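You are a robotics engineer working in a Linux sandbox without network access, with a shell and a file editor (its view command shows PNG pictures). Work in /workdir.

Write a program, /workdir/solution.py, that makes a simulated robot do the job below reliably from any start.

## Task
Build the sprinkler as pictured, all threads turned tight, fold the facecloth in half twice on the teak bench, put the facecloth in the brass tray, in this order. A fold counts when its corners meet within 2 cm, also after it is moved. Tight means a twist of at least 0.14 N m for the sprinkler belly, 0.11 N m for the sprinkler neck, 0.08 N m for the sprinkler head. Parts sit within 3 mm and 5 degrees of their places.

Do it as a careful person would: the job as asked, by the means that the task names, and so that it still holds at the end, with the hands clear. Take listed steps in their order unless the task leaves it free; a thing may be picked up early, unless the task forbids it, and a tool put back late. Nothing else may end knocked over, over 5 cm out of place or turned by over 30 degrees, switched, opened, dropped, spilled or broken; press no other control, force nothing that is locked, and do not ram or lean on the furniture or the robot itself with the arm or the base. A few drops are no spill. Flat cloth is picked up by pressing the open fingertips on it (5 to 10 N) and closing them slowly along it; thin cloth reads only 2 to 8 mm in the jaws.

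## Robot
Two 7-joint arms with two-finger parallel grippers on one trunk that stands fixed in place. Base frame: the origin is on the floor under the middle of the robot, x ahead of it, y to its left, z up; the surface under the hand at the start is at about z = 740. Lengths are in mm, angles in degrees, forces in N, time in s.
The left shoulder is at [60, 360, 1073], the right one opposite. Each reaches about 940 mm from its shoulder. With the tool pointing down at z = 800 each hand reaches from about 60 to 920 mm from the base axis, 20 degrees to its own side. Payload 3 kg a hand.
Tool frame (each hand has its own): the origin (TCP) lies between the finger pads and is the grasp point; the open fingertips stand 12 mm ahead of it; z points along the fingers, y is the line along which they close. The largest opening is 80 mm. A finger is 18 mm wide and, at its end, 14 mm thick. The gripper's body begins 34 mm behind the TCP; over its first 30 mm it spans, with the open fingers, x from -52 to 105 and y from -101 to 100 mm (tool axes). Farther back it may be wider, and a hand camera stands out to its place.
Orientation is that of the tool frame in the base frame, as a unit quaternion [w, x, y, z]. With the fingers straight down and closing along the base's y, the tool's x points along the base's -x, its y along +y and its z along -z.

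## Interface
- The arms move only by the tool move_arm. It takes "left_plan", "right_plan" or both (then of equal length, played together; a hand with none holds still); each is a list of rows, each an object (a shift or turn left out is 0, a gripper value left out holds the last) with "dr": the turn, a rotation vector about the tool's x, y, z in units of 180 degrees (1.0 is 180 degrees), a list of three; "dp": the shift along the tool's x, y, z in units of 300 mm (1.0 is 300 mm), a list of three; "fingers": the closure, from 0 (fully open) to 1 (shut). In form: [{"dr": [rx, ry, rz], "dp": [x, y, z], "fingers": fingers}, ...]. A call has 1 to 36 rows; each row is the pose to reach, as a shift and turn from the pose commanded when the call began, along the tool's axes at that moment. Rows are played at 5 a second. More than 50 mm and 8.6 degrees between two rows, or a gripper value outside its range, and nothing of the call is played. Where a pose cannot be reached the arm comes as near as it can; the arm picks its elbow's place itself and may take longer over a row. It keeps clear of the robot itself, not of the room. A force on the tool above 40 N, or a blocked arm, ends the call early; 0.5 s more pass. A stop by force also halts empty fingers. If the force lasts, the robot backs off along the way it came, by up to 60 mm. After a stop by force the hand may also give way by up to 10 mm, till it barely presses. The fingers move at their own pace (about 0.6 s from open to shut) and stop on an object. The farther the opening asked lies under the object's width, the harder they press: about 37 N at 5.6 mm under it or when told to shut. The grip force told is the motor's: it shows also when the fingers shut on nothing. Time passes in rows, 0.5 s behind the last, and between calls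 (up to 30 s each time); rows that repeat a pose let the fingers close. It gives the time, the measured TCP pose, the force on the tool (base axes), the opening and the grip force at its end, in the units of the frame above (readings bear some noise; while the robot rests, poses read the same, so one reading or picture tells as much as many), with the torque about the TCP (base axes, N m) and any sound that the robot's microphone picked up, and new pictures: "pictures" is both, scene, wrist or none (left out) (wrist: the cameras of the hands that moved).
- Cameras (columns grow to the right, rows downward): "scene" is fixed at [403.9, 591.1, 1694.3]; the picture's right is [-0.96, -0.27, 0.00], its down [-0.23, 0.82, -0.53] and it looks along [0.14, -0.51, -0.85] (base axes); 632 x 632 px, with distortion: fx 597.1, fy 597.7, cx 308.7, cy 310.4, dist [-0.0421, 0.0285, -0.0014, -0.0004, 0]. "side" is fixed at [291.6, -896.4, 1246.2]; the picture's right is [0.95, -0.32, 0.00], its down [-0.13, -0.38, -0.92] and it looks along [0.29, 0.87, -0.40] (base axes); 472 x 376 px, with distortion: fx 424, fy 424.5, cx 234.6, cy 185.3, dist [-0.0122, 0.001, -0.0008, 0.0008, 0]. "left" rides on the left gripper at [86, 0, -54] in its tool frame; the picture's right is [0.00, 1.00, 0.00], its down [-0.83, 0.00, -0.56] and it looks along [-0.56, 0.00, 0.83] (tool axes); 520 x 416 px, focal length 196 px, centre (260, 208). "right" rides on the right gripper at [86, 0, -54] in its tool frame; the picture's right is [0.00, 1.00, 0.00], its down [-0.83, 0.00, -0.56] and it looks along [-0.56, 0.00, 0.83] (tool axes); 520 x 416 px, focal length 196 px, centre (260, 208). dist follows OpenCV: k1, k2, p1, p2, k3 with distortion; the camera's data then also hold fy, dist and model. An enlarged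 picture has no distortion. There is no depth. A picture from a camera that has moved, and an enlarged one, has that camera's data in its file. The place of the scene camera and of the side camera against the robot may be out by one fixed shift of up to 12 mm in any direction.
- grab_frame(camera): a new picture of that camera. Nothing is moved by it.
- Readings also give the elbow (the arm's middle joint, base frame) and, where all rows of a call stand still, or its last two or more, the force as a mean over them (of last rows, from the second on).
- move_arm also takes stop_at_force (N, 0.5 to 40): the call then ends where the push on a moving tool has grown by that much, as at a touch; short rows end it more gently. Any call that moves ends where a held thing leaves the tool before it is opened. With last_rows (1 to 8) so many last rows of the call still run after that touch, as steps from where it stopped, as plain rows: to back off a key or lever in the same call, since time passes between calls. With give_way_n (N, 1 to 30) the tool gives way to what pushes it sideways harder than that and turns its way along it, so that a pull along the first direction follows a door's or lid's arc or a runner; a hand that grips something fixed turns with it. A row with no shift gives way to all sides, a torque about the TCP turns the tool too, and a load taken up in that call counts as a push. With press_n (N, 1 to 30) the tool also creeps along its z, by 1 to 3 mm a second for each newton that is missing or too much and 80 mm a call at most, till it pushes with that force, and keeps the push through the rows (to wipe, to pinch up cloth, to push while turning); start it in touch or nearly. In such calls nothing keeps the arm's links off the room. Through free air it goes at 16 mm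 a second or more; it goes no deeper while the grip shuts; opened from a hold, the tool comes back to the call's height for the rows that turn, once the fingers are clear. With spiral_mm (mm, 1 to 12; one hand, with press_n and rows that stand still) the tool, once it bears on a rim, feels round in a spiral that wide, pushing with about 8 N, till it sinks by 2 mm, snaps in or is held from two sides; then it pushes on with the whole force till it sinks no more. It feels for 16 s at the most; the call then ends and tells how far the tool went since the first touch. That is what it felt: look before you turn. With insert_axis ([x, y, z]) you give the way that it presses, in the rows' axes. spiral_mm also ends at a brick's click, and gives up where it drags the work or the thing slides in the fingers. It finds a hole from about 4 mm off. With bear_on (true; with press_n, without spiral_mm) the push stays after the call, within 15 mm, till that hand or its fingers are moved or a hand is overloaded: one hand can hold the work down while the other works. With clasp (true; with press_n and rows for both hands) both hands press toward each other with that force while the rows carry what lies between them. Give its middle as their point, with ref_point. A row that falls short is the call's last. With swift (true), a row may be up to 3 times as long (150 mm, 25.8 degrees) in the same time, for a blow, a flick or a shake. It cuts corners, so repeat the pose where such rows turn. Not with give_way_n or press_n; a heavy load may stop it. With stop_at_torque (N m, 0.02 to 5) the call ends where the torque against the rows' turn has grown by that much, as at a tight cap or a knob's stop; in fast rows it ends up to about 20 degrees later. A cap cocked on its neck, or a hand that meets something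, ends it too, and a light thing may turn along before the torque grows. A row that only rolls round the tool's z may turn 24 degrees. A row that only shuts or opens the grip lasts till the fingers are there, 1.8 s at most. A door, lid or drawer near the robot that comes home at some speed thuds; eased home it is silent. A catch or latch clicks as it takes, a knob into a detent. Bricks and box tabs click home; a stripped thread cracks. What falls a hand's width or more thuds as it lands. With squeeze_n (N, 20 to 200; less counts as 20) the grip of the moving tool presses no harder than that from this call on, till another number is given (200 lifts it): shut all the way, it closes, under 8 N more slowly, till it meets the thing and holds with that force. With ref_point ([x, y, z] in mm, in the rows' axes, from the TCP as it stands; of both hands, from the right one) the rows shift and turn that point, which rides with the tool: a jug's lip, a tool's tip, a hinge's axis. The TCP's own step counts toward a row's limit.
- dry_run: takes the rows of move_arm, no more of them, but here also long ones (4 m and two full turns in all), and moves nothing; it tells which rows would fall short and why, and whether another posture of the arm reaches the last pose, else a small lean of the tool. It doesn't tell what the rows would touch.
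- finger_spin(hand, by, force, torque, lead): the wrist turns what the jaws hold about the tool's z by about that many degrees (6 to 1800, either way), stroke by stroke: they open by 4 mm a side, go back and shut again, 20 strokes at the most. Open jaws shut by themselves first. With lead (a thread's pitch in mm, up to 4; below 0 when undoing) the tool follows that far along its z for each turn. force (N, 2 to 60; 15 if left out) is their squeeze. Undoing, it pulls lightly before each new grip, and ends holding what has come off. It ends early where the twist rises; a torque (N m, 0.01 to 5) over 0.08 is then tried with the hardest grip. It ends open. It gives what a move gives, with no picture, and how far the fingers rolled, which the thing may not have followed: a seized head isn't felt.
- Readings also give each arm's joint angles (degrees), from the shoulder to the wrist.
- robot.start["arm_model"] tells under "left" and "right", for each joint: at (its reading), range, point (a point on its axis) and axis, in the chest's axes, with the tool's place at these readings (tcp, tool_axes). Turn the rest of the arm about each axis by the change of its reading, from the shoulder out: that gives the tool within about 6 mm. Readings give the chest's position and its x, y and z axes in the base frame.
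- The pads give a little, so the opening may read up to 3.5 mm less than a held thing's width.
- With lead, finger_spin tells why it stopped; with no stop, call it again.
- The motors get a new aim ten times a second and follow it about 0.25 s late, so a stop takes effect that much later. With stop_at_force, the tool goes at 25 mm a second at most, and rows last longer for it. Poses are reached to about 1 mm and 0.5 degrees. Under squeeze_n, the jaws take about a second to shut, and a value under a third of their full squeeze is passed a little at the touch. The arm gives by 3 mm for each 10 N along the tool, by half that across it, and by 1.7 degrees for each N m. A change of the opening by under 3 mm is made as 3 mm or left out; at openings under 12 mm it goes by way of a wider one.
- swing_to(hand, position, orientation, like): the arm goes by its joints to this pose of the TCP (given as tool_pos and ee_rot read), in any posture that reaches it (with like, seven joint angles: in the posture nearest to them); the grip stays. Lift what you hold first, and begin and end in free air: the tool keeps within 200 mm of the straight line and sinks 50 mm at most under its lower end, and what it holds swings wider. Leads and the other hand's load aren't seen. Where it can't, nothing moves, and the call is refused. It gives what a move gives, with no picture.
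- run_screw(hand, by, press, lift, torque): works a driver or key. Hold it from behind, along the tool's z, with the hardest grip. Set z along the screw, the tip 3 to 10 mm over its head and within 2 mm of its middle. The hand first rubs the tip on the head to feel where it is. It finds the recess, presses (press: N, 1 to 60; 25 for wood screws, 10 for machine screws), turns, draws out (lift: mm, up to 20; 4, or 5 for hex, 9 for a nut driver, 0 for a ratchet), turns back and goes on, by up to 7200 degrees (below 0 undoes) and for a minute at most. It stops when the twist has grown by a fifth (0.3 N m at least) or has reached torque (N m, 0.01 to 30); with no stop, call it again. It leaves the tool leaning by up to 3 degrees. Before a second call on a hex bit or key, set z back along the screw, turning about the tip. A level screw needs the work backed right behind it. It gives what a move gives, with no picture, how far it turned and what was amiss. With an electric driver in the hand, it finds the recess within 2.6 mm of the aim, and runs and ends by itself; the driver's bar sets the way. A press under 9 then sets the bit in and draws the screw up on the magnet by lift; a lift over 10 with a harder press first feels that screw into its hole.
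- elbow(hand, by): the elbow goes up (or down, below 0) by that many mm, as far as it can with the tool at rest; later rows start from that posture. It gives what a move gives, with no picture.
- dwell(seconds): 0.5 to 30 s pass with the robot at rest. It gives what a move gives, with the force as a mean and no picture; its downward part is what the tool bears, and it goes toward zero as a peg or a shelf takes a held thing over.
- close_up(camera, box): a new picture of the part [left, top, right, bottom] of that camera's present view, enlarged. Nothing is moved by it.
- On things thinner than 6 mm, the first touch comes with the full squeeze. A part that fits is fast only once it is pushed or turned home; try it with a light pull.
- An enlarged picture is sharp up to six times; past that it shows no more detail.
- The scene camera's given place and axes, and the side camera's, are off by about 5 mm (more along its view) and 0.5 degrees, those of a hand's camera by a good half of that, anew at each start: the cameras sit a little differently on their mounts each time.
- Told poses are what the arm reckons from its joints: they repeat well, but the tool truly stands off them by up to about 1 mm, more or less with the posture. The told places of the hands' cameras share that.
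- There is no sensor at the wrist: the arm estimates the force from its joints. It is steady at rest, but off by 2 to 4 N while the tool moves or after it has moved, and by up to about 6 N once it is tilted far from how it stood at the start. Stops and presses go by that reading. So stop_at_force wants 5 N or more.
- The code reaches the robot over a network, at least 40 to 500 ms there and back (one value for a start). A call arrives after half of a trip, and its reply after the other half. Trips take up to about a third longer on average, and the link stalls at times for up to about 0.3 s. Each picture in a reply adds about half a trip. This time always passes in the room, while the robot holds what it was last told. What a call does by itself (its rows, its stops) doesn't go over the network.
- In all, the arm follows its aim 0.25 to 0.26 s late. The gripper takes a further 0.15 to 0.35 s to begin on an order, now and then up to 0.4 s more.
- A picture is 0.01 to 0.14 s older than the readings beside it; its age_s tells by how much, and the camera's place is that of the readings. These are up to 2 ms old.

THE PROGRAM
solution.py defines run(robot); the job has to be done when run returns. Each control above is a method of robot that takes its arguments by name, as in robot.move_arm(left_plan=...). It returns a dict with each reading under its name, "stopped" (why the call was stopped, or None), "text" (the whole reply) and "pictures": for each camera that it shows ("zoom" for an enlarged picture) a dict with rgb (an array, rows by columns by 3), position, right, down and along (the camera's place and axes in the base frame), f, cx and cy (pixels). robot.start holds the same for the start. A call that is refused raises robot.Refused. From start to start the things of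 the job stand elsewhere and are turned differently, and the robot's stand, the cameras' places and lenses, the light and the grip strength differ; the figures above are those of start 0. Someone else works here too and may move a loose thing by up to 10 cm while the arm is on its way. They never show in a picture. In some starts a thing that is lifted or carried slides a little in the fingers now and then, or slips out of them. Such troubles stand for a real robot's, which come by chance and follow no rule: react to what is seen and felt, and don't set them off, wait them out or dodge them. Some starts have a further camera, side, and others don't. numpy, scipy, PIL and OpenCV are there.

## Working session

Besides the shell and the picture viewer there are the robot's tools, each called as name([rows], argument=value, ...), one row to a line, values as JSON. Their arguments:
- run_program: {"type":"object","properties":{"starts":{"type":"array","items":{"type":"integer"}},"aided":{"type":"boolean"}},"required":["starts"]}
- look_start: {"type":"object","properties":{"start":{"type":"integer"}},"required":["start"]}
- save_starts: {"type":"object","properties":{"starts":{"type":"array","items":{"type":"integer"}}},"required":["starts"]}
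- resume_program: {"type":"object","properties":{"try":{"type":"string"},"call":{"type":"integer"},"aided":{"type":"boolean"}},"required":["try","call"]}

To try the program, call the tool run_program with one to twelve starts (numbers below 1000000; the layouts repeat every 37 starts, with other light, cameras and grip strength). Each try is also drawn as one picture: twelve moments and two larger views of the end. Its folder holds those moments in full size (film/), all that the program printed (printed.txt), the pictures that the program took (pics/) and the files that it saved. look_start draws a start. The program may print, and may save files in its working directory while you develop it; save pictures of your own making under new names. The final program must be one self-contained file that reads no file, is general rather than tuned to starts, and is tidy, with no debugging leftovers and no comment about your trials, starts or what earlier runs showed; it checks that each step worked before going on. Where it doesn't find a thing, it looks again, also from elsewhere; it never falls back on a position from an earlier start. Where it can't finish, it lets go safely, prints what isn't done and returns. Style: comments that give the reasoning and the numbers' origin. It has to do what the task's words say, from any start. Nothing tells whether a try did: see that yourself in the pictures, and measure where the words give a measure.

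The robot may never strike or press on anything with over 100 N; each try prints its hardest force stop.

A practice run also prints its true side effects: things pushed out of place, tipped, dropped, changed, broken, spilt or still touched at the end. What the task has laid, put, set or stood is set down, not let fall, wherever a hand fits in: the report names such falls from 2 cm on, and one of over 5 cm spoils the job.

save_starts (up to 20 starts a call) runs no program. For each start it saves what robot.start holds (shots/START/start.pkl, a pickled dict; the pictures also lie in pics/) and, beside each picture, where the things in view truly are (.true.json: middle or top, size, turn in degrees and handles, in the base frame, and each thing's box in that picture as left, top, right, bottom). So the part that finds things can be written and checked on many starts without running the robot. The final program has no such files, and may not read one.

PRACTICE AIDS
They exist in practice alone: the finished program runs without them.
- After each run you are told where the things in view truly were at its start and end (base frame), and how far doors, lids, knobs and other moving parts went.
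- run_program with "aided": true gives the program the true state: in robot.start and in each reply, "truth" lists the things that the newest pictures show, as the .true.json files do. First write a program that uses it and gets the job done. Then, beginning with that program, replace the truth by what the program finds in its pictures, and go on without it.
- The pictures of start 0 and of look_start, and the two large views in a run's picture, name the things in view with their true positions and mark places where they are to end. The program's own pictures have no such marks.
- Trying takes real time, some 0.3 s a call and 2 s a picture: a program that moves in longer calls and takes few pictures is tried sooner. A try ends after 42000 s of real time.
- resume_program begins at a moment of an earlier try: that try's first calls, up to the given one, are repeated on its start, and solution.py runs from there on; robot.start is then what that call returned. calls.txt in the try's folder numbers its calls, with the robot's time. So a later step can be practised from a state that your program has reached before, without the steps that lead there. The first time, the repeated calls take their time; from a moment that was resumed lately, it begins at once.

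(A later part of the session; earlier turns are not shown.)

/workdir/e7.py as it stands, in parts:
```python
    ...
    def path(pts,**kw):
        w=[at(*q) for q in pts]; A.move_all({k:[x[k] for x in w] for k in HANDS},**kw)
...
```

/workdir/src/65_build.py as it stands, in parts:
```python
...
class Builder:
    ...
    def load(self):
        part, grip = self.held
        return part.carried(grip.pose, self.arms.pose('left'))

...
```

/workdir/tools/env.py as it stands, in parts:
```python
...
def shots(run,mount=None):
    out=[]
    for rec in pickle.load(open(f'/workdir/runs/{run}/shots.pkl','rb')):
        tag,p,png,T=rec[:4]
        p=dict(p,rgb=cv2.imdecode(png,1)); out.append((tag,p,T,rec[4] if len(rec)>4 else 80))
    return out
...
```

```bash
cd /workdir && for s in 10 3; do echo "=== $s"; cut -c1-260 runs/040_start$s/log.txt; done
```

```text
=== 10
  16 #11   mount right [1.1 0.85 2.5] [0.17 0.12 0.44] 0.64
  20 #13   heap 12308 [680.5 -232 740] 60 0.98 layered False
  26 #16    corner [680.5 -236.5] 57 0.96 T 1 [-2 4 3]
  43 #20   pinched right 50 z 15.9 17.4 w 6.7 lean 0
  67 #25    ! [right hand out of reach, approached as far as the arm can: row 1]
  73 #28   trailing [30.5 -76 0] 10 0.92
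  73 #28    T trail [[389 -2 3] [417 -0 187] [164 64 3] [30 -73 9]] max 393 open 0.36 top 199
  76 #30    corner [423.2 -184.5] 158 0.91 T 3 [-2 0 9]
  89 #34   pinched left 50 z 14.1 17.3 w 5.9 lean 0
  94 #37    T stretched [[314 -109 80] [426 -125 275] [77 -83 125] [-11 -122 270]] max 436 open 0.25 top 293
 122 #42   third [308.5 -13.2 0] 0 0.99
 122 #42    T third [[311 -14 4] [438 118 13] [83 36 3] [-14 111 48]] max 453 open 0.37 top 65
 123 #44    corner [614.9 -392.4] 45 0.98 T 0 [2 -1 4]
 135 #48   pinched right 50 z 14.7 15.3 w 6.3 lean 0
 141 #51    T steep [[230 35 300] [191 -30 70] [80 29 3] [-14 111 48]] max 256 open 0.21 top 316
 149 #53   stretched True 372.3 [[6.1 -1.4 2] [-4.6 1.6 -0.1]] [5.9 4.1]
 149 #54    T stretched [[399 38 320] [348 43 82] [3 78 177] [1 42 321]] max 398 open 0.13 top 342
 155 #58   tail [-15.1 -54.1 0] [340.4 42.4 0] 368.4 45.2 33.2 0.01 0.96
 155 #58    T tail [[444 69 120] [376 5 11] [40 215 3] [66 174 123]] max 429 open 0.34 top 140
 165 #63   tail [-12.3 -55.1 0] [336.6 27.8 0] 358.7 43.4 34.4 0.01 0.96
 165 #63    T tail [[438 86 120] [367 7 11] [30 216 3] [59 177 123]] max 429 open 0.35 top 141
 175 #68   tail [-12.3 -55.1 0] [335.8 29.8 0] 358.3 43.7 34.7 0.01 0.96
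 175 #68    T tail [[439 82 119] [367 6 11] [32 218 3] [59 178 123]] max 429 open 0.35 top 141
 185 #73   tail [-12.3 -55.1 0] [334.6 22.2 0] 355.4 42.6 33.6 0.01 0.95
 185 #73    T tail [[437 91 119] [363 6 11] [27 218 3] [56 180 124]] max 429 open 0.35 top 141
 189 #74 PRINT Facecloth: its edge did not come to lie straight
 215 #82   heap 16514 [740.5 -308.5 740] 24 0.94 layered False
 223 #85    corner [728.5 -302.5] 24 0.89 T 1 [-32 -2 3]
 234 #89   pinched right 50 z 19.3 20.5 w 7 lean 0
 257 #95   trailing [67.9 -7 0] 20 0.95
 257 #95    T trail [[444 -5 148] [433 -20 24] [68 -5 5] [126 60 6]] max 376 open 0.36 top 204
 260 #97    corner [412.7 -261] 168 0.98 T 2 [0 -0 5]
 272 #101   pinched left 50 z 13.9 14.8 w 4.4 lean 0
 278 #104    T stretched [[443 -126 229] [335 -114 115] [-10 -123 268] [50 -122 216]] max 453 open 0.21 top 292
 290 #109   third [322.4 11.9 0] 15 0.36
 290 #109    T third [[439 109 3] [337 18 8] [-13 111 46] [55 126 3]] max 452 open 0.35 top 60
 290 #109 PRINT Facecloth: no third corner could be taken
 310 #117   heap 15886 [623.5 -437.5 740] 36 1 layered False
 318 #120    corner [617.5 -433] 36 0.97 T 1 [2 -1 8]
 340 #124   pinched right 50 z 16.1 15.5 w 6.3 lean 0
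 363 #130   trailing [38.5 74 0] 35 0.84
 363 #130    T trail [[384 -10 3] [419 -1 195] [171 -7 3] [23 67 9]] max 402 open 0.46 top 198
 366 #132    corner [343.7 -304.5] 186 0.75 T 3 [-9 10 9]
 383 #136   pinched left 50 z 14.2 14.9 w 6.7 lean 0
 389 #139    T stretched [[295 -96 74] [428 -125 284] [103 -170 73] [-21 -115 275]] max 449 open 0.24 top 290
 402 #144   third [291.8 -34.4 0] 0 1
 402 #144    T third [[293 -35 3] [439 127 3] [97 -54 3] [-23 120 57]] max 462 open 0.53 top 71
 404 #146    corner [613.4 -363.9] 45 1 T 0 [2 -2 3]
 420 #150   pinched right 50 z 14.8 15.8 w 6.7 lean 0
 426 #153    T steep [[223 17 301] [237 124 87] [170 25 90] [-23 120 57]] max 266 open 0.21 top 314
 434 #155   stretched True 362.8 [[6.7 0 -0.3] [-3.7 1.3 -0.1]] [5.9 5.5]
 434 #156    T stretched [[395 37 320] [373 80 138] [197 41 193] [-3 49 328]] max 398 open 0.19 top 345
 440 #160   tail [-9.5 -56.1 0] [361.7 74.6 0] 393.5 49.4 1.4 0.01 0.02
 440 #160    T tail [[438 40 119] [438 59 4] [250 111 3] [74 182 131]] max 390 open 0.24 top 145
 450 #165   tail [-12.3 -55.1 0] [359.2 72.3 0] 392.8 48.9 48.9 0.01 0.03
 450 #165    T tail [[439 43 119] [442 67 4] [254 123 3] [74 182 131]] max 390 open 0.23 top 145
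 460 #170   tail [-10.9 -55.6 0] [359.2 72.3 0] 391.6 49.1 49.1 0.02 0.04
 460 #170    T tail [[440 43 120] [441 66 4] [255 124 3] [74 182 131]] max 391 open 0.24 top 145
 470 #175   tail [-10.9 -55.6 0] [367.9 78.7 0] 401.9 49.5 49.5 0.02 0.06
 470 #175    T tail [[440 41 120] [448 80 4] [255 117 3] [77 181 131]] max 389 open 0.24 top 146
 474 #176 PRINT Facecloth: its edge did not come to lie straight
=== 3
  15 #11   mount right [-0.32 1 5.8] [0.01 0.02 -0.04] 0.59
  19 #13   heap 12381 [739.5 -278.5 740] 60 0.99 layered False
  25 #16    corner [739.5 -283] 60 0.97 T 1 [-2 3 3]
  36 #20   pinched right 50 z 16.6 19.1 w 8.4 lean 0
  60 #25    ! [right hand out of reach, approached as far as the arm can: row 1]
  65 #28   trailing [29.6 -46.1 0] 20 0.88
  65 #28    T trail [[403 70 3] [421 -0 184] [170 39 3] [27 -44 8]] max 397 open 0.45 top 197
  67 #30    corner [449.2 -233.7] 165 0.86 T 3 [-3 -0 8]
  85 #34   pinched left 50 z 13.7 12.7 w 8.4 lean 0
  91 #37    T stretched [[308 -101 82] [433 -123 275] [101 -104 107] [-1 -122 265]] max 434 open 0.26 top 301
 110 #42   third [304.2 -1 0] 0 0.99
 110 #42    T third [[305 -2 3] [443 103 17] [102 28 5] [-8 111 41]] max 451 open 0.37 top 75
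 111 #44    corner [648.4 -428.1] 45 0.98 T 0 [2 0 3]
 122 #48   pinched right 50 z 15.2 16.1 w 6.8 lean 0
 128 #51    T steep [[232 41 300] [192 -30 73] [102 28 6] [-8 112 41]] max 250 open 0.22 top 315
 136 #53   stretched True 366 [[3.3 1.5 0.8] [-4.2 0.4 0.4]] [6.5 4.7]
 136 #54    T stretched [[396 39 317] [361 33 75] [-11 51 148] [13 44 315]] max 408 open 0.1 top 352
 142 #58   tail [22.5 88.7 0] [353.3 29.8 0] 336.1 -40.1 4.9 0.14 0.97
 142 #58    T tail [[356 103 118] [340 6 12] [-55 26 3] [-18 41 115]] max 419 open 0.39 top 150
 151 #63   tail [29.5 86.1 0] [348.7 17.1 0] 326.6 -36.2 8.8 0.12 0.96
 151 #63    T tail [[344 118 118] [331 8 12] [-66 30 3] [-27 43 116]] max 419 open 0.4 top 151
 160 #68   tail [47.8 79.5 0] [350.5 13.2 0] 309.8 -36.3 5.7 0.12 0.97
 160 #68    T tail [[325 123 118] [314 7 12] [-83 33 3] [-46 44 115]] max 418 open 0.39 top 150
 170 #73   tail [46.4 80 0] [350 11.8 0] 311.1 -36.7 5.3 0.11 0.97
 170 #73    T tail [[326 123 118] [314 9 12] [-83 34 3] [-44 44 116]] max 418 open 0.4 top 151
 174 #74 PRINT Facecloth: its edge did not come to lie straight
 200 #82   heap 9539 [397.5 -200.5 740] 120 0.72 layered False
 206 #85    corner [403.5 -205] 114 0.83 T 3 [10 -41 40]
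 217 #89   pinched right 50 z 18.8 19.6 w 6.5 lean 0
 243 #96   trailing [104.4 -30.7 0] -25 0.91
 243 #96    T trail [[103 48 11] [101 -30 3] [453 38 66] [435 -1 101]] max 359 open 0.35 top 205
 245 #98    corner [501.7 -289.2] 117 0.92 T 1 [-4 1 3]
 261 #102   pinched left 50 z 15.9 16 w 8.1 lean -16
 267 #105    T stretched [[39 -78 177] [-12 -125 269] [360 -142 174] [375 -149 199]] max 388 open 0.23 top 296
 280 #110   third [282.4 12.4 0] 35 0.01
 280 #110    T third [[48 125 3] [-8 110 37] [366 104 3] [366 79 3]] max 375 open 0.31 top 50
 280 #110 PRINT Facecloth: no third corner could be taken
 303 #118   unwound [-2.1 -4 2 119.9 0.4 63.8 -0.1] [590.7 -359.9 1093.4 -0.23 -0.23 0.23]
 305 #120   heap 7760 [673.5 -605.5 740] -54 0.89 layered False
 313 #123    corner [663 -578.5] -69 0.94 T 2 [-24 28 3]
 324 #127   pinched right 50 z 23 24.7 w 10.8 lean 0
 347 #133   trailing [124.6 -22.8 0] 10 0.83
 347 #133    T trail [[161 13 5] [120 -22 3] [417 -13 155] [385 -33 137]] max 297 open 0.24 top 195
 350 #135    corner [512.2 -305.7] 149 0.91 T 1 [-2 1 3]
 362 #139   pinched left 50 z 16.3 17.7 w 7.4 lean -20
 368 #142    T stretched [[91 -96 116] [-3 -122 266] [340 -158 208] [330 -156 277]] max 345 open 0.24 top 295
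 382 #147   third [264 7 0] -35 0.15
 382 #147    T third [[50 74 3] [-21 114 41] [265 30 12] [215 187 11]] max 299 open 0.33 top 64
 382 #147 PRINT Facecloth: no third corner could be taken
```

```bash
cd /workdir && for s in 28 25 4 5; do echo "=== $s"; cut -c1-200 runs/040_start$s/log.txt | grep -v "   corner" | head -70; done
```

```text
=== 28
  16 #11   mount right [-0.85 2.3 -3.7] [-0.07 -0.07 -0.04] 0.6
  20 #13   heap 12037 [734 -375 740] 36 0.97 layered False
  44 #20   pinched right 50 z 14.4 15 w 6.7 lean 0
  68 #26   trailing [88.8 124.9 0] 60 0.63
  68 #26    T trail [[313 5 11] [422 4 178] [177 -47 3] [38 102 23]] max 397 open 0.38 top 192
  70 #27    ! [left hand out of reach, approached as far as the arm can: row 5 (row 5: the arm is stretched; short by 12.0 mm and 1.0 degrees)]
  76 #30    ! [left hand out of reach, approached as far as the arm can: row 15 (row 15: the arm is stretched; short by 6.0 mm and 0.0 degrees)]
  78 #31    ! [left hand out of reach, approached as far as the arm can: row 2 (row 2: the arm is stretched; short by 0.0 mm and 0.0 degrees)]
  80 #32    ! [left hand out of reach, approached as far as the arm can: row 7 (row 7: the arm is stretched; short by 0.0 mm and 0.0 degrees)]
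  80 #32   pinched left 50 z 15.7 14.8 w 14.8 lean -24
  88 #35    T stretched [[304 -146 63] [435 -126 273] [139 -113 69] [-6 -137 293]] max 441 open 0.27 top 294
 101 #40   third [325.8 -93.1 0] -5 0.97
 101 #40    T third [[326 -92 4] [467 129 3] [147 -56 3] [13 96 13]] max 456 open 0.58 top 27
 119 #46   pinched right 50 z 14 15.2 w 7.4 lean 0
 126 #49    T steep [[214 -6 300] [170 -57 68] [147 -56 3] [58 -17 3]] max 156 open 0.22 top 317
 138 #51   stretched False 409.8 [[-0.7 -0.9 0.5] [0 -0.5 0.8]] [17.7 4.4]
 138 #52    T stretched [[417 39 322] [437 57 84] [190 27 3] [331 -51 3]] max 249 open 0.23 top 335
 138 #52 PRINT Facecloth: it slipped from a hand
 161 #61   heap 9058 [816.5 -306 740] 84 0.78 layered False
 184 #68   pinched right 50 z 14.2 15.1 w 7 lean 0
 212 #75   trailing [11.4 -22.3 0] -20 0.97
 212 #75    T trail [[165 -20 3] [10 -20 3] [358 37 3] [424 2 180]] max 415 open 0.46 top 196
 226 #81    ! [stopped in row 8 (left hand): the held thing left the tool; the commanded pose is now the measured one]
 233 #82   pinched left 50 z 13.9 14.4 w 8.7 lean 0
 239 #85    T stretched [[116 -130 57] [-8 -123 267] [309 -100 78] [436 -126 274]] max 444 open 0.23 top 290
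 243 #86    ! [left hand out of reach, approached as far as the arm can: row 11 (row 11: the arm would meet the other arm; short by 5.0 mm and 1.0 degrees)]
 243 #86 PRINT Facecloth: a pose was out of reach
 264 #95   heap 10273 [450.5 -220.5 740] 132 0.94 layered False
 283 #102   pinched right 50 z 14.3 15.8 w 7.2 lean 0
 311 #109   trailing [8.1 -3.5 0] -20 0.96
 311 #109    T trail [[357 18 9] [429 -2 180] [187 -15 3] [4 -3 3]] max 425 open 0.46 top 193
 331 #115   pinched left 50 z 14.1 14.9 w 7.8 lean 0
 336 #118    T stretched [[304 -100 85] [441 -124 276] [119 -114 58] [-12 -125 266]] max 453 open 0.27 top 288
 349 #123   third [304.1 -43.1 0] 0 0.98
 349 #123    T third [[306 -41 3] [438 173 3] [124 -39 3] [-13 110 43]] max 455 open 0.53 top 60
 362 #129   pinched right 50 z 14.4 15.4 w 6.3 lean 0
 368 #132    T steep [[225 14 302] [191 -47 68] [124 -39 3] [-13 110 44]] max 257 open 0.23 top 317
 377 #134   stretched True 377.2 [[3.7 -1.8 0.8] [-2.2 -0.7 1.1]] [5.7 4.4]
 377 #135    T stretched [[403 39 322] [397 44 76] [8 48 76] [-1 41 317]] max 404 open 0.08 top 336
 383 #139   tail [0.65 20 0] [395.6 14.4 0] 395 2.2 -0.82 0.98 0.94
 383 #139    T tail [[396 114 121] [398 4 8] [-0 2 3] [-0 110 118]] max 412 open 0.52 top 135
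 395 #145   tail [1.2 21.4 0] [396.1 15.8 0] 395 2.2 -0.82 0.98 0.98
 395 #145    T tail [[394 179 10] [397 2 8] [-1 1 3] [-5 176 7]] max 438 open 0.83 top 25
 413 #150   pinched left 44 z 14 14.8 w 6.3 lean 0
 425 #154   pinched right 44 z 14.1 17.6 w 6.1 lean 0
 434 #159   tail [1.8 45.1 0] [387.8 6 0] 387.9 15.2 -2.8 0.79 0.97
 434 #159    T tail [[388 3 3] [378 124 137] [-5 86 117] [15 18 3]] max 402 open 0.53 top 137
 453 #165   piece [[-21.5 -2.5] [388 -2] [-23 120] [390 136]] 1 L [409.5 413] W [122.5 138]
 453 #165    T piece [[388 3 3] [383 1 16] [-7 18 17] [15 18 3]] max 396 open 0.52 top 33
=== 25
  13 #11   mount right [-0.6 1.3 -2.5] [-0.06 -0.09 -0.03] 0.62
  17 #13   heap 11820 [674 -260.5 740] 36 0.98 layered False
  37 #20   pinched right 50 z 16.3 16.9 w 4.3 lean 0
  59 #26   trailing [21.7 47.3 0] -5 0.95
  59 #26    T trail [[362 -6 4] [423 1 177] [179 -15 3] [22 48 3]] max 404 open 0.42 top 192
  78 #32   pinched left 50 z 14.7 15.5 w 6.6 lean -2
  84 #35    T stretched [[295 -123 74] [434 -127 269] [125 -143 85] [-11 -124 266]] max 445 open 0.28 top 287
  97 #40   third [284.6 -36.8 0] 0 0.98
  97 #40    T third [[285 -36 3] [420 193 6] [127 -26 3] [-15 111 45]] max 443 open 0.51 top 60
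 116 #46   pinched right 50 z 14.4 15.5 w 6.6 lean 0
 121 #49    T steep [[218 16 297] [177 -54 67] [127 -26 3] [-13 111 49]] max 252 open 0.24 top 311
 128 #51   stretched True 347.9 [[2.9 -0.3 1.3] [-0.8 1.5 0.6]] [4.3 4.3]
 128 #52    T stretched [[386 38 321] [388 33 76] [-0 47 107] [14 41 314]] max 388 open 0.13 top 335
 133 #56   tail [-1 63.7 0] [380.7 8.6 0] 385.7 -11.2 -5.2 0.85 0.96
 133 #56    T tail [[369 118 119] [386 4 7] [7 34 3] [7 69 119]] max 384 open 0.49 top 134
 142 #62   tail [-2.7 72.3 0] [382.3 12.8 0] 389.5 0.22 -8.8 0.82 0.97
 142 #62    T tail [[359 168 9] [389 1 6] [9 25 3] [-17 112 8]] max 421 open 0.76 top 24
 160 #67   pinched left 44 z 14.4 15.5 w 7.3 lean 0
 172 #71   pinched right 44 z 14.2 15 w 4.3 lean 0
 181 #76   tail [-20 81.8 0] [366.5 26.5 0] 390.4 12.9 -5.1 0.77 0.92
 181 #76    T tail [[386 31 3] [395 104 120] [33 53 116] [27 32 3]] max 375 open 0.4 top 142
 200 #82   piece [[-26 -0] [399 -13] [-15 101] [393 111]] 1.1 L [425 408] W [101 124]
 200 #82    T piece [[386 31 3] [375 -4 23] [5 29 11] [27 32 3]] max 381 open 0.46 top 40
=== 4
  14 #11   mount right [-1.4 3 -0.85] [-0.06 -0.11 -0.15] 0.64
  18 #13   heap 13224 [653.5 -425 740] 36 0.97 layered False
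  38 #20   pinched right 50 z 14.8 15 w 4.4 lean 0
  61 #26   trailing [58.3 102.3 0] 20 0.64
  61 #26    T trail [[355 0 3] [424 4 181] [221 12 5] [45 112 29]] max 395 open 0.35 top 196
  75 #32   pinched left 50 z 17 17.6 w 4.8 lean -24
  80 #35    T stretched [[290 -128 77] [433 -126 270] [112 -120 100] [-22 -126 293]] max 455 open 0.24 top 294
  95 #40   third [280.8 -57.9 0] 0 1
  95 #40    T third [[283 -57 3] [425 162 6] [117 -23 3] [-19 110 72]] max 447 open 0.54 top 72
 113 #46   pinched right 50 z 14.2 14.7 w 6.4 lean 0
 119 #49    T steep [[216 2 297] [177 -59 64] [117 -24 3] [-16 109 77]] max 255 open 0.23 top 311
 126 #51   stretched True 347.9 [[3.7 -0.8 -0.3] [-4.5 -0.1 1.2]] [4.4 4]
 126 #52    T stretched [[386 38 323] [383 42 80] [-8 30 107] [4 38 340]] max 394 open 0.14 top 340
 131 #56   tail [-6.4 40.1 0] [376.8 19.6 0] 383.7 -3.1 -6.1 0.93 0.95
 131 #56    T tail [[384 109 119] [385 2 7] [-4 18 3] [12 92 148]] max 399 open 0.5 top 148
 156 #62   tail [-8.2 44 0] [377.3 21 0] 386.1 -3.4 -6.4 0.9 0.96
 156 #62    T tail [[376 171 9] [387 1 7] [-2 14 3] [-17 158 8]] max 433 open 0.81 top 22
 169 #67   pinched left 44 z 14.6 15.2 w 8 lean 0
 179 #71   pinched right 44 z 13.8 14.4 w 4.4 lean 0
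 190 #76   tail [-13.3 47.4 0] [379.3 26.7 0] 393.2 3 -0.03 0.97 0.97
 190 #76    T tail [[395 3 3] [395 102 121] [20 82 120] [-2 0 3]] max 410 open 0.49 top 143
 219 #80    ! [the left forearm leant on something, up to 14 N]
 222 #81    ! [the left forearm leant on something, up to 22 N]
 222 #82   piece [[-16 4] [392 -6] [-9 126] [400 131]] 1 L [408 409] W [122 137]
 222 #82    T piece [[395 3 3] [380 -7 8] [-2 11 11] [-2 0 3]] max 397 open 0.51 top 30
=== 5
  15 #11   mount right [-1.7 0.61 -4.4] [0.02 -0.08 -0.13] 0.62
  18 #13   heap 13544 [653 -269 740] 42 0.95 layered False
  43 #20   pinched right 50 z 14.7 14.1 w 6.2 lean 0
  65 #26   trailing [58.8 50.6 0] -5 0.93
  65 #26    T trail [[362 -51 3] [397 -5 179] [282 -100 3] [55 49 7]] max 346 open 0.38 top 193
  83 #32   pinched left 50 z 14.1 14.9 w 8.1 lean 0
  89 #35    T stretched [[312 -158 59] [407 -127 270] [144 -117 81] [-3 -124 274]] max 411 open 0.22 top 288
 100 #40   third [315.2 -63.7 0] 0 0.99
 100 #40    T third [[316 -65 4] [458 164 3] [152 -13 3] [-4 112 51]] max 465 open 0.57 top 64
 116 #46   pinched right 50 z 13.6 14.9 w 7.3 lean 0
 122 #49    T steep [[220 5 302] [182 -52 70] [152 -13 3] [-4 112 51]] max 249 open 0.22 top 317
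 131 #51   stretched True 384.8 [[3 1.2 3.7] [-1.5 -0.7 -0.4]] [3.6 5.9]
 131 #52    T stretched [[407 38 320] [402 36 79] [7 49 78] [8 42 324]] max 400 open 0.08 top 338
 136 #56   tail [6 26 0] [398.5 18.1 0] 392.6 1.8 -1.2 0.98 0.96
 136 #56    T tail [[394 110 121] [396 7 12] [-2 3 3] [3 104 123]] max 410 open 0.51 top 137
 146 #62   tail [5.1 27.9 0] [400.1 22.3 0] 395 2.2 -3.8 0.98 0.97
 146 #62    T tail [[399 174 10] [397 3 12] [-1 1 3] [6 137 17]] max 435 open 0.79 top 23
 163 #67   pinched left 44 z 14.3 15.1 w 6.7 lean 0
 177 #71   pinched right 44 z 13.4 14.1 w 6.7 lean 0
 187 #76   tail [2.8 30.4 0] [395 25.8 0] 392.2 -0.67 -0.67 0.96 0.97
 187 #76    T tail [[395 2 3] [389 103 121] [-1 98 121] [-2 5 9]] max 407 open 0.51 top 135
 218 #82   piece [[-12 2] [392 -7] [-11 134] [401 133]] 1 L [404 412] W [132 140]
 218 #82    T piece [[395 3 3] [383 -7 8] [-4 4 9] [-2 4 4]] max 399 open 0.52 top 21
```

```bash
cd /workdir && cat tools/p.py; ls runs/040_start10 runs/040_start10/pics | head -40
```

```text
# p.py cols w h run:call[~k0~k1][,call...] ...  newest picture at or before that call (k0..k1 = neighbours) -> v/a.png
import pickle,glob,os,cv2,numpy as np,sys
cols,W,H=map(int,sys.argv[1:4]); ims=[]
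for a in sys.argv[4:]:
    run,rest=a.split(':'); d=glob.glob(f'/workdir/runs/{run}')[0]; sh=pickle.load(open(d+'/shots.pkl','rb'))
    fs=sorted([f for f in glob.glob(d+'/pics/*.png') if not os.path.basename(f).startswith('000_')],key=lambda f:int(os.path.basename(f).split('_')[0]))[-len(sh):]
    for t in rest.split(','):
        call,*k=map(int,t.split('~')); i0=([j for j,s in enumerate(sh) if s[0]<=call] or [0])[-1]
        for i in range(i0+(k[0] if k else 0),i0+(k[1] if k else 0)+1):
            c=np.zeros((H,W,3),np.uint8)
            if 0<=i<len(fs):
                im=cv2.imread(fs[i]); s=min(W/im.shape[1],H/im.shape[0]); r=cv2.resize(im,None,fx=s,fy=s,interpolation=cv2.INTER_AREA if s<1 else cv2.INTER_CUBIC)[:H,:W]; c[:r.shape[0],:r.shape[1]]=r
                cv2.putText(c,f'{os.path.basename(d).replace("start","")} #{sh[i][0]}',(3,12),0,0.42,(0,255,255),1)
            ims.append(c)
while len(ims)%cols: ims.append(ims[0]*0)
cv2.imwrite('/workdir/v/a.png',np.vstack([np.hstack(ims[i:i+cols]) for i in range(0,len(ims),cols)]))
runs/040_start10:
calls.txt
film
film.png
log.txt
moves.pkl
pics
printed.txt
shots.pkl
solution.py

runs/040_start10/pics:
000_left.json
000_left.png
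000_right.json
000_right.png
000_scene.json
000_scene.png
000_side.json
000_side.png
002_zoom.json
002_zoom.png
005_zoom.json
005_zoom.png
011_zoom.json
011_zoom.png
013_zoom.json
013_zoom.png
016_right.json
016_right.png
020_zoom.json
020_zoom.png
038_zoom.json
038_zoom.png
040_zoom.json
040_zoom.png
051_scene.json
051_scene.png
058_zoom.json
058_zoom.png
```

```bash
cd /workdir && python tools/p.py 4 400 400 040_start10:37,51,54,58 040_start3:37,51,54,58 040_start25:35,49,52,56
```

```text
(no output)
```

View /workdir/v/a.png

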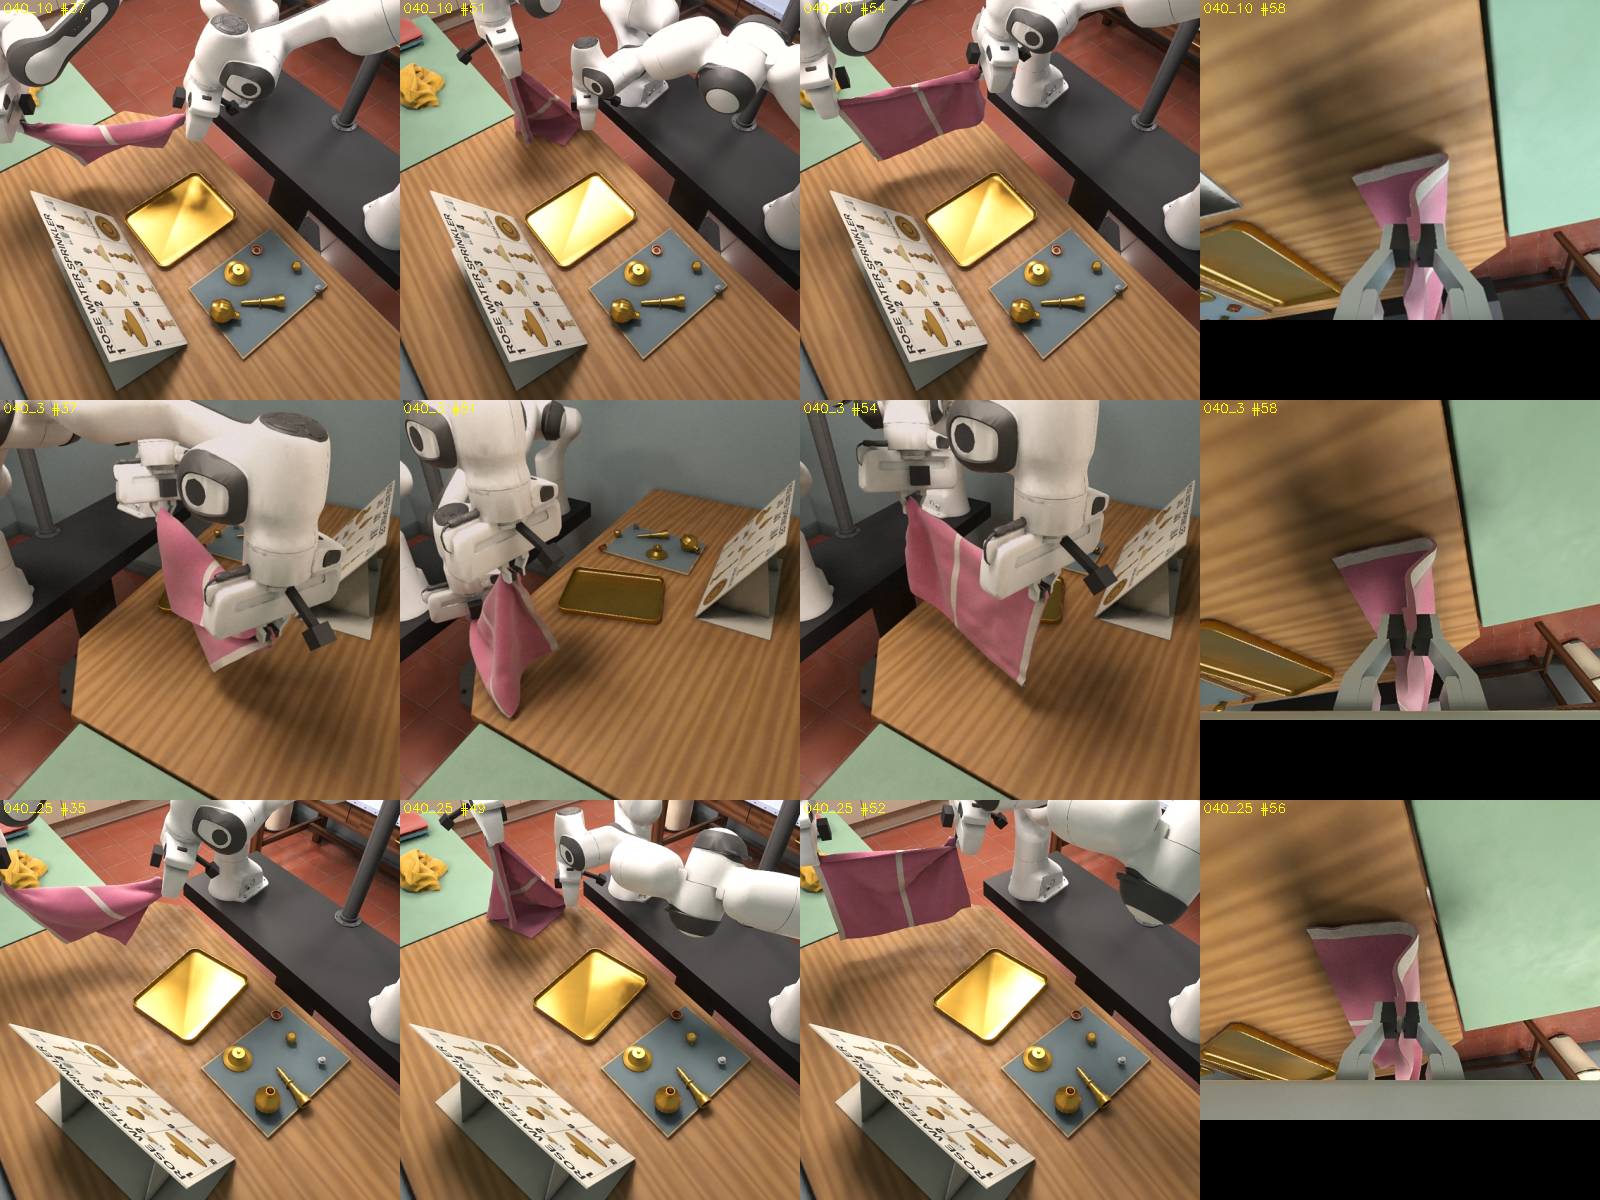

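```bash
cd /workdir && cat > tools/crop.py <<'E'
# crop.py cols size run:call:x0:y0:w ... (fractions of the picture) -> v/a.png
import pickle,glob,os,cv2,numpy as np,sys
cols,S=map(int,sys.argv[1:3]); ims=[]
for a in sys.argv[3:]:
    run,call,x,y,w=a.split(':'); d=f'/workdir/runs/{run}'; sh=pickle.load(open(d+'/shots.pkl','rb'))
    fs=sorted([f for f in glob.glob(d+'/pics/*.png') if not os.path.basename(f).startswith('000_')],key=lambda f:int(os.path.basename(f).split('_')[0]))[-len(sh):]
    i=[j for j,s in enumerate(sh) if s[0]<=int(call)][-1]
    im=cv2.imread(fs[i]); W=im.shape[1]; x,y,w=[int(float(v)*W) for v in (x,y,w)]
    c=cv2.resize(im[y:y+w,x:x+w],(S,S),interpolation=cv2.INTER_CUBIC)
    cv2.putText(c,f'{run} #{sh[i][0]}',(3,12),0,0.42,(0,255,255),1); ims.append(c)
while len(ims)%cols: ims.append(ims[0]*0)
cv2.imwrite('/workdir/v/a.png',np.vstack([np.hstack(ims[i:i+cols]) for i in range(0,len(ims),cols)]))
E
python tools/p.py 4 400 330 040_start10:28,30,42,57 040_start3:28,30,42,57 040_start25:26,28,40,55 040_start5:26,28,40,55; cp v/a.png v/b.png; python tools/crop.py 4 400 040_start10:37:0.2:0.15:0.35 040_start10:51:0.2:0.12:0.35 040_start10:54:0.2:0.1:0.35 040_start25:52:0.15:0.05:0.35 040_start3:51:0.05:0.3:0.4 040_start3:54:0.2:0.2:0.4 040_start4:52:0.1:0.05:0.45 040_start5:52:0.1:0.05:0.45
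```

```text
(no output)
```

View /workdir/v/a.png

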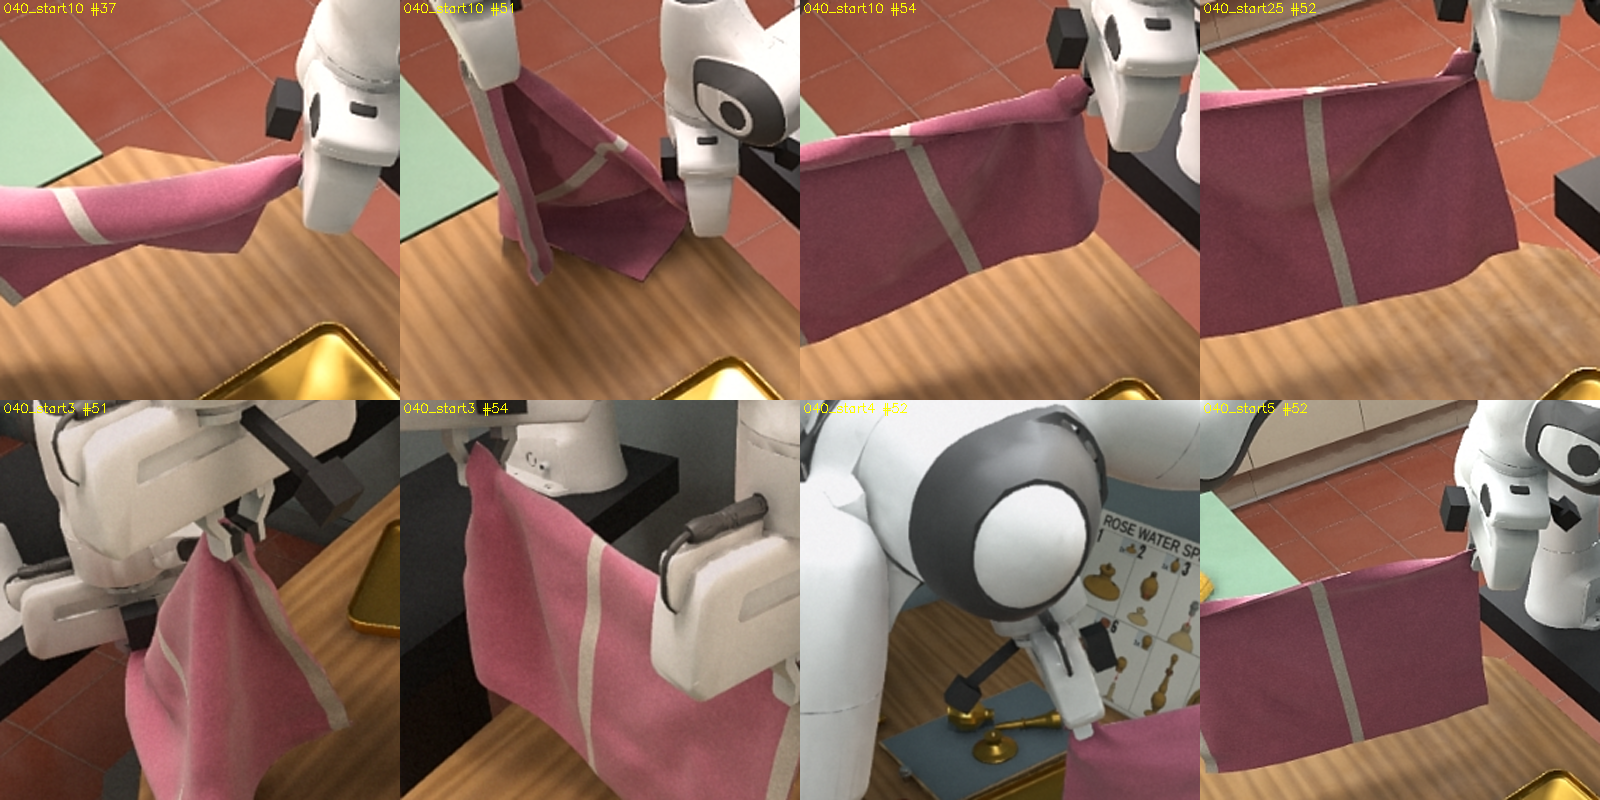

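View /workdir/v/b.png

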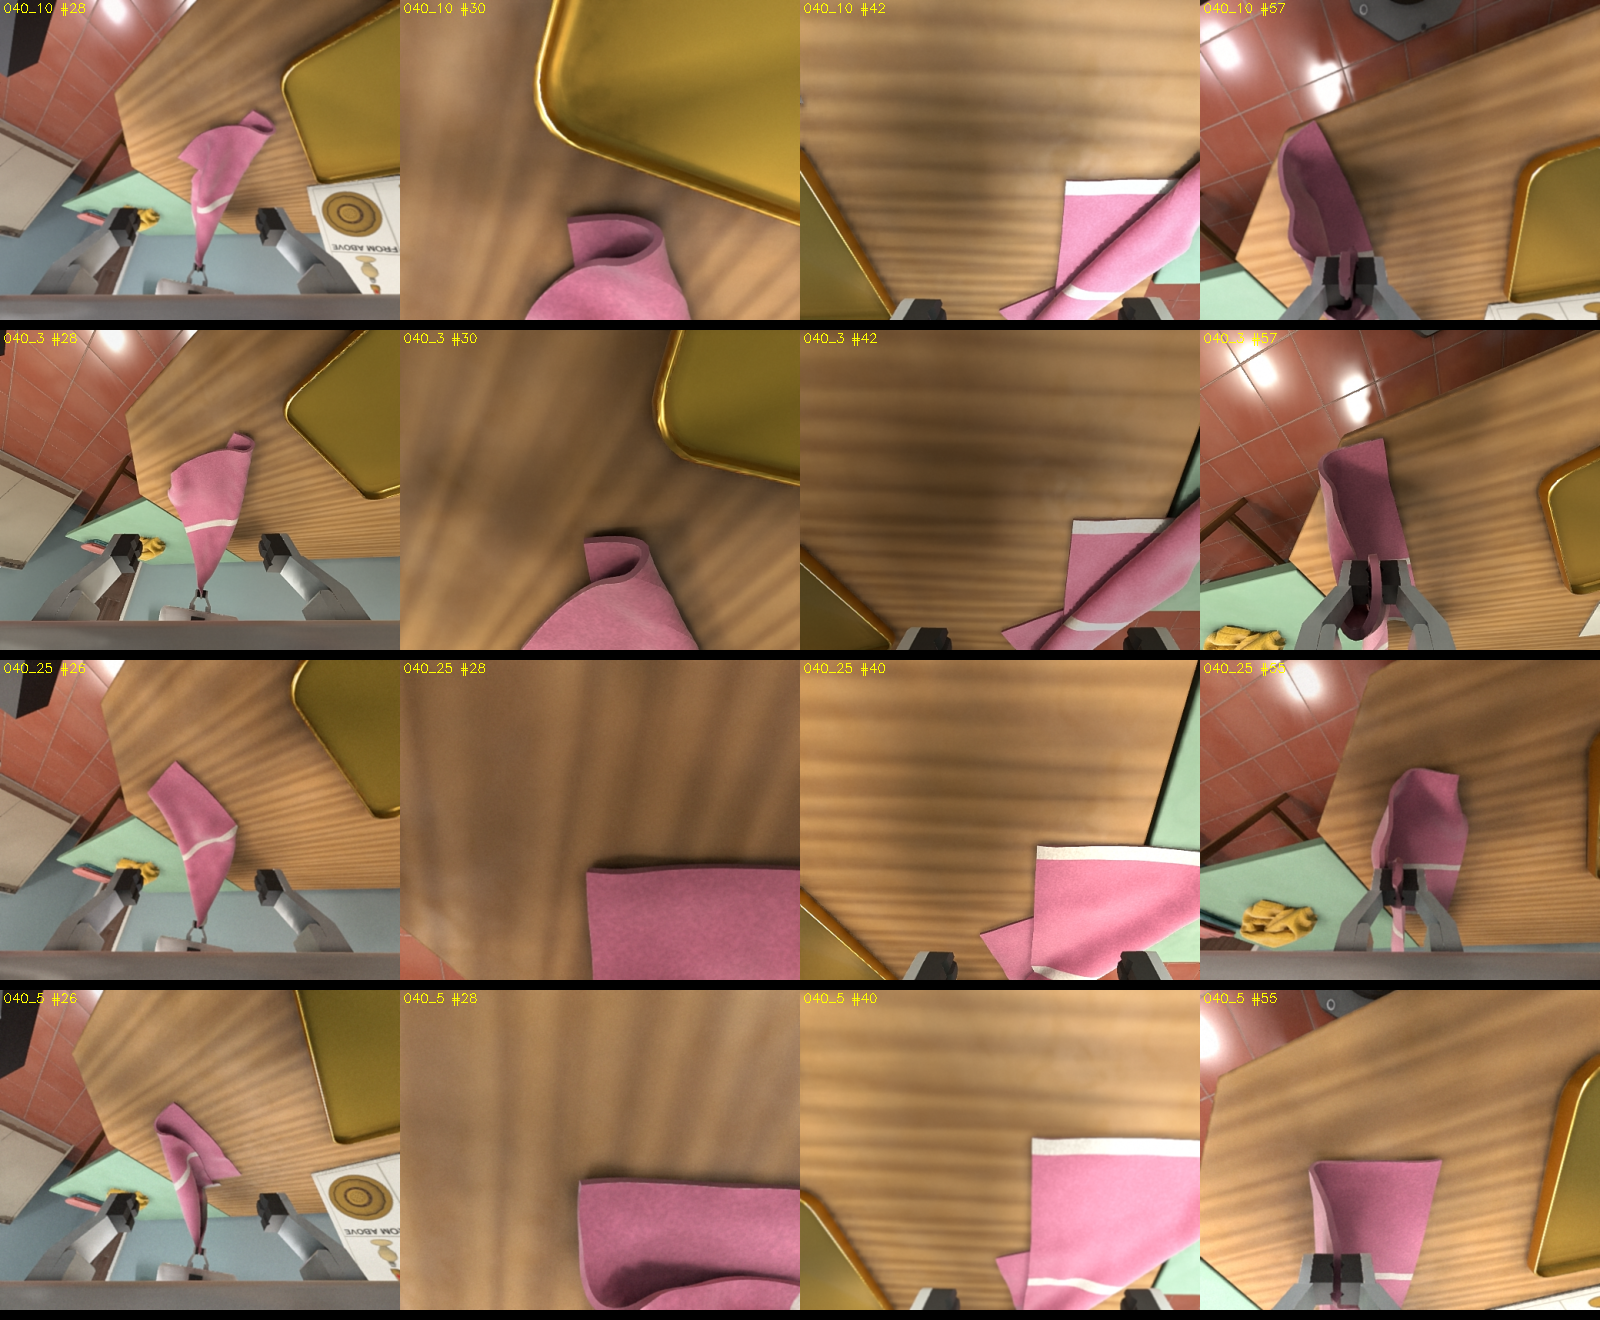

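```bash
cd /workdir && python tools/p.py 5 320 320 040_start28:144,145,158,159,165 040_start25:61,62,75,76,82 040_start4:61,62,75,76,82 040_start5:61,62,75,76,82; grep -n "" runs/040_start4/calls.txt | sed -n 76,84p | cut -c1-200
```

```text
76:76 190.3 s close_up
77:77 194.2 s move_arm
78:78 211.7 s move_arm
79:79 214.0 s move_arm
80:80 218.9 s move_arm
81:81 222.1 s move_arm
82:82 222.2 s close_up
```

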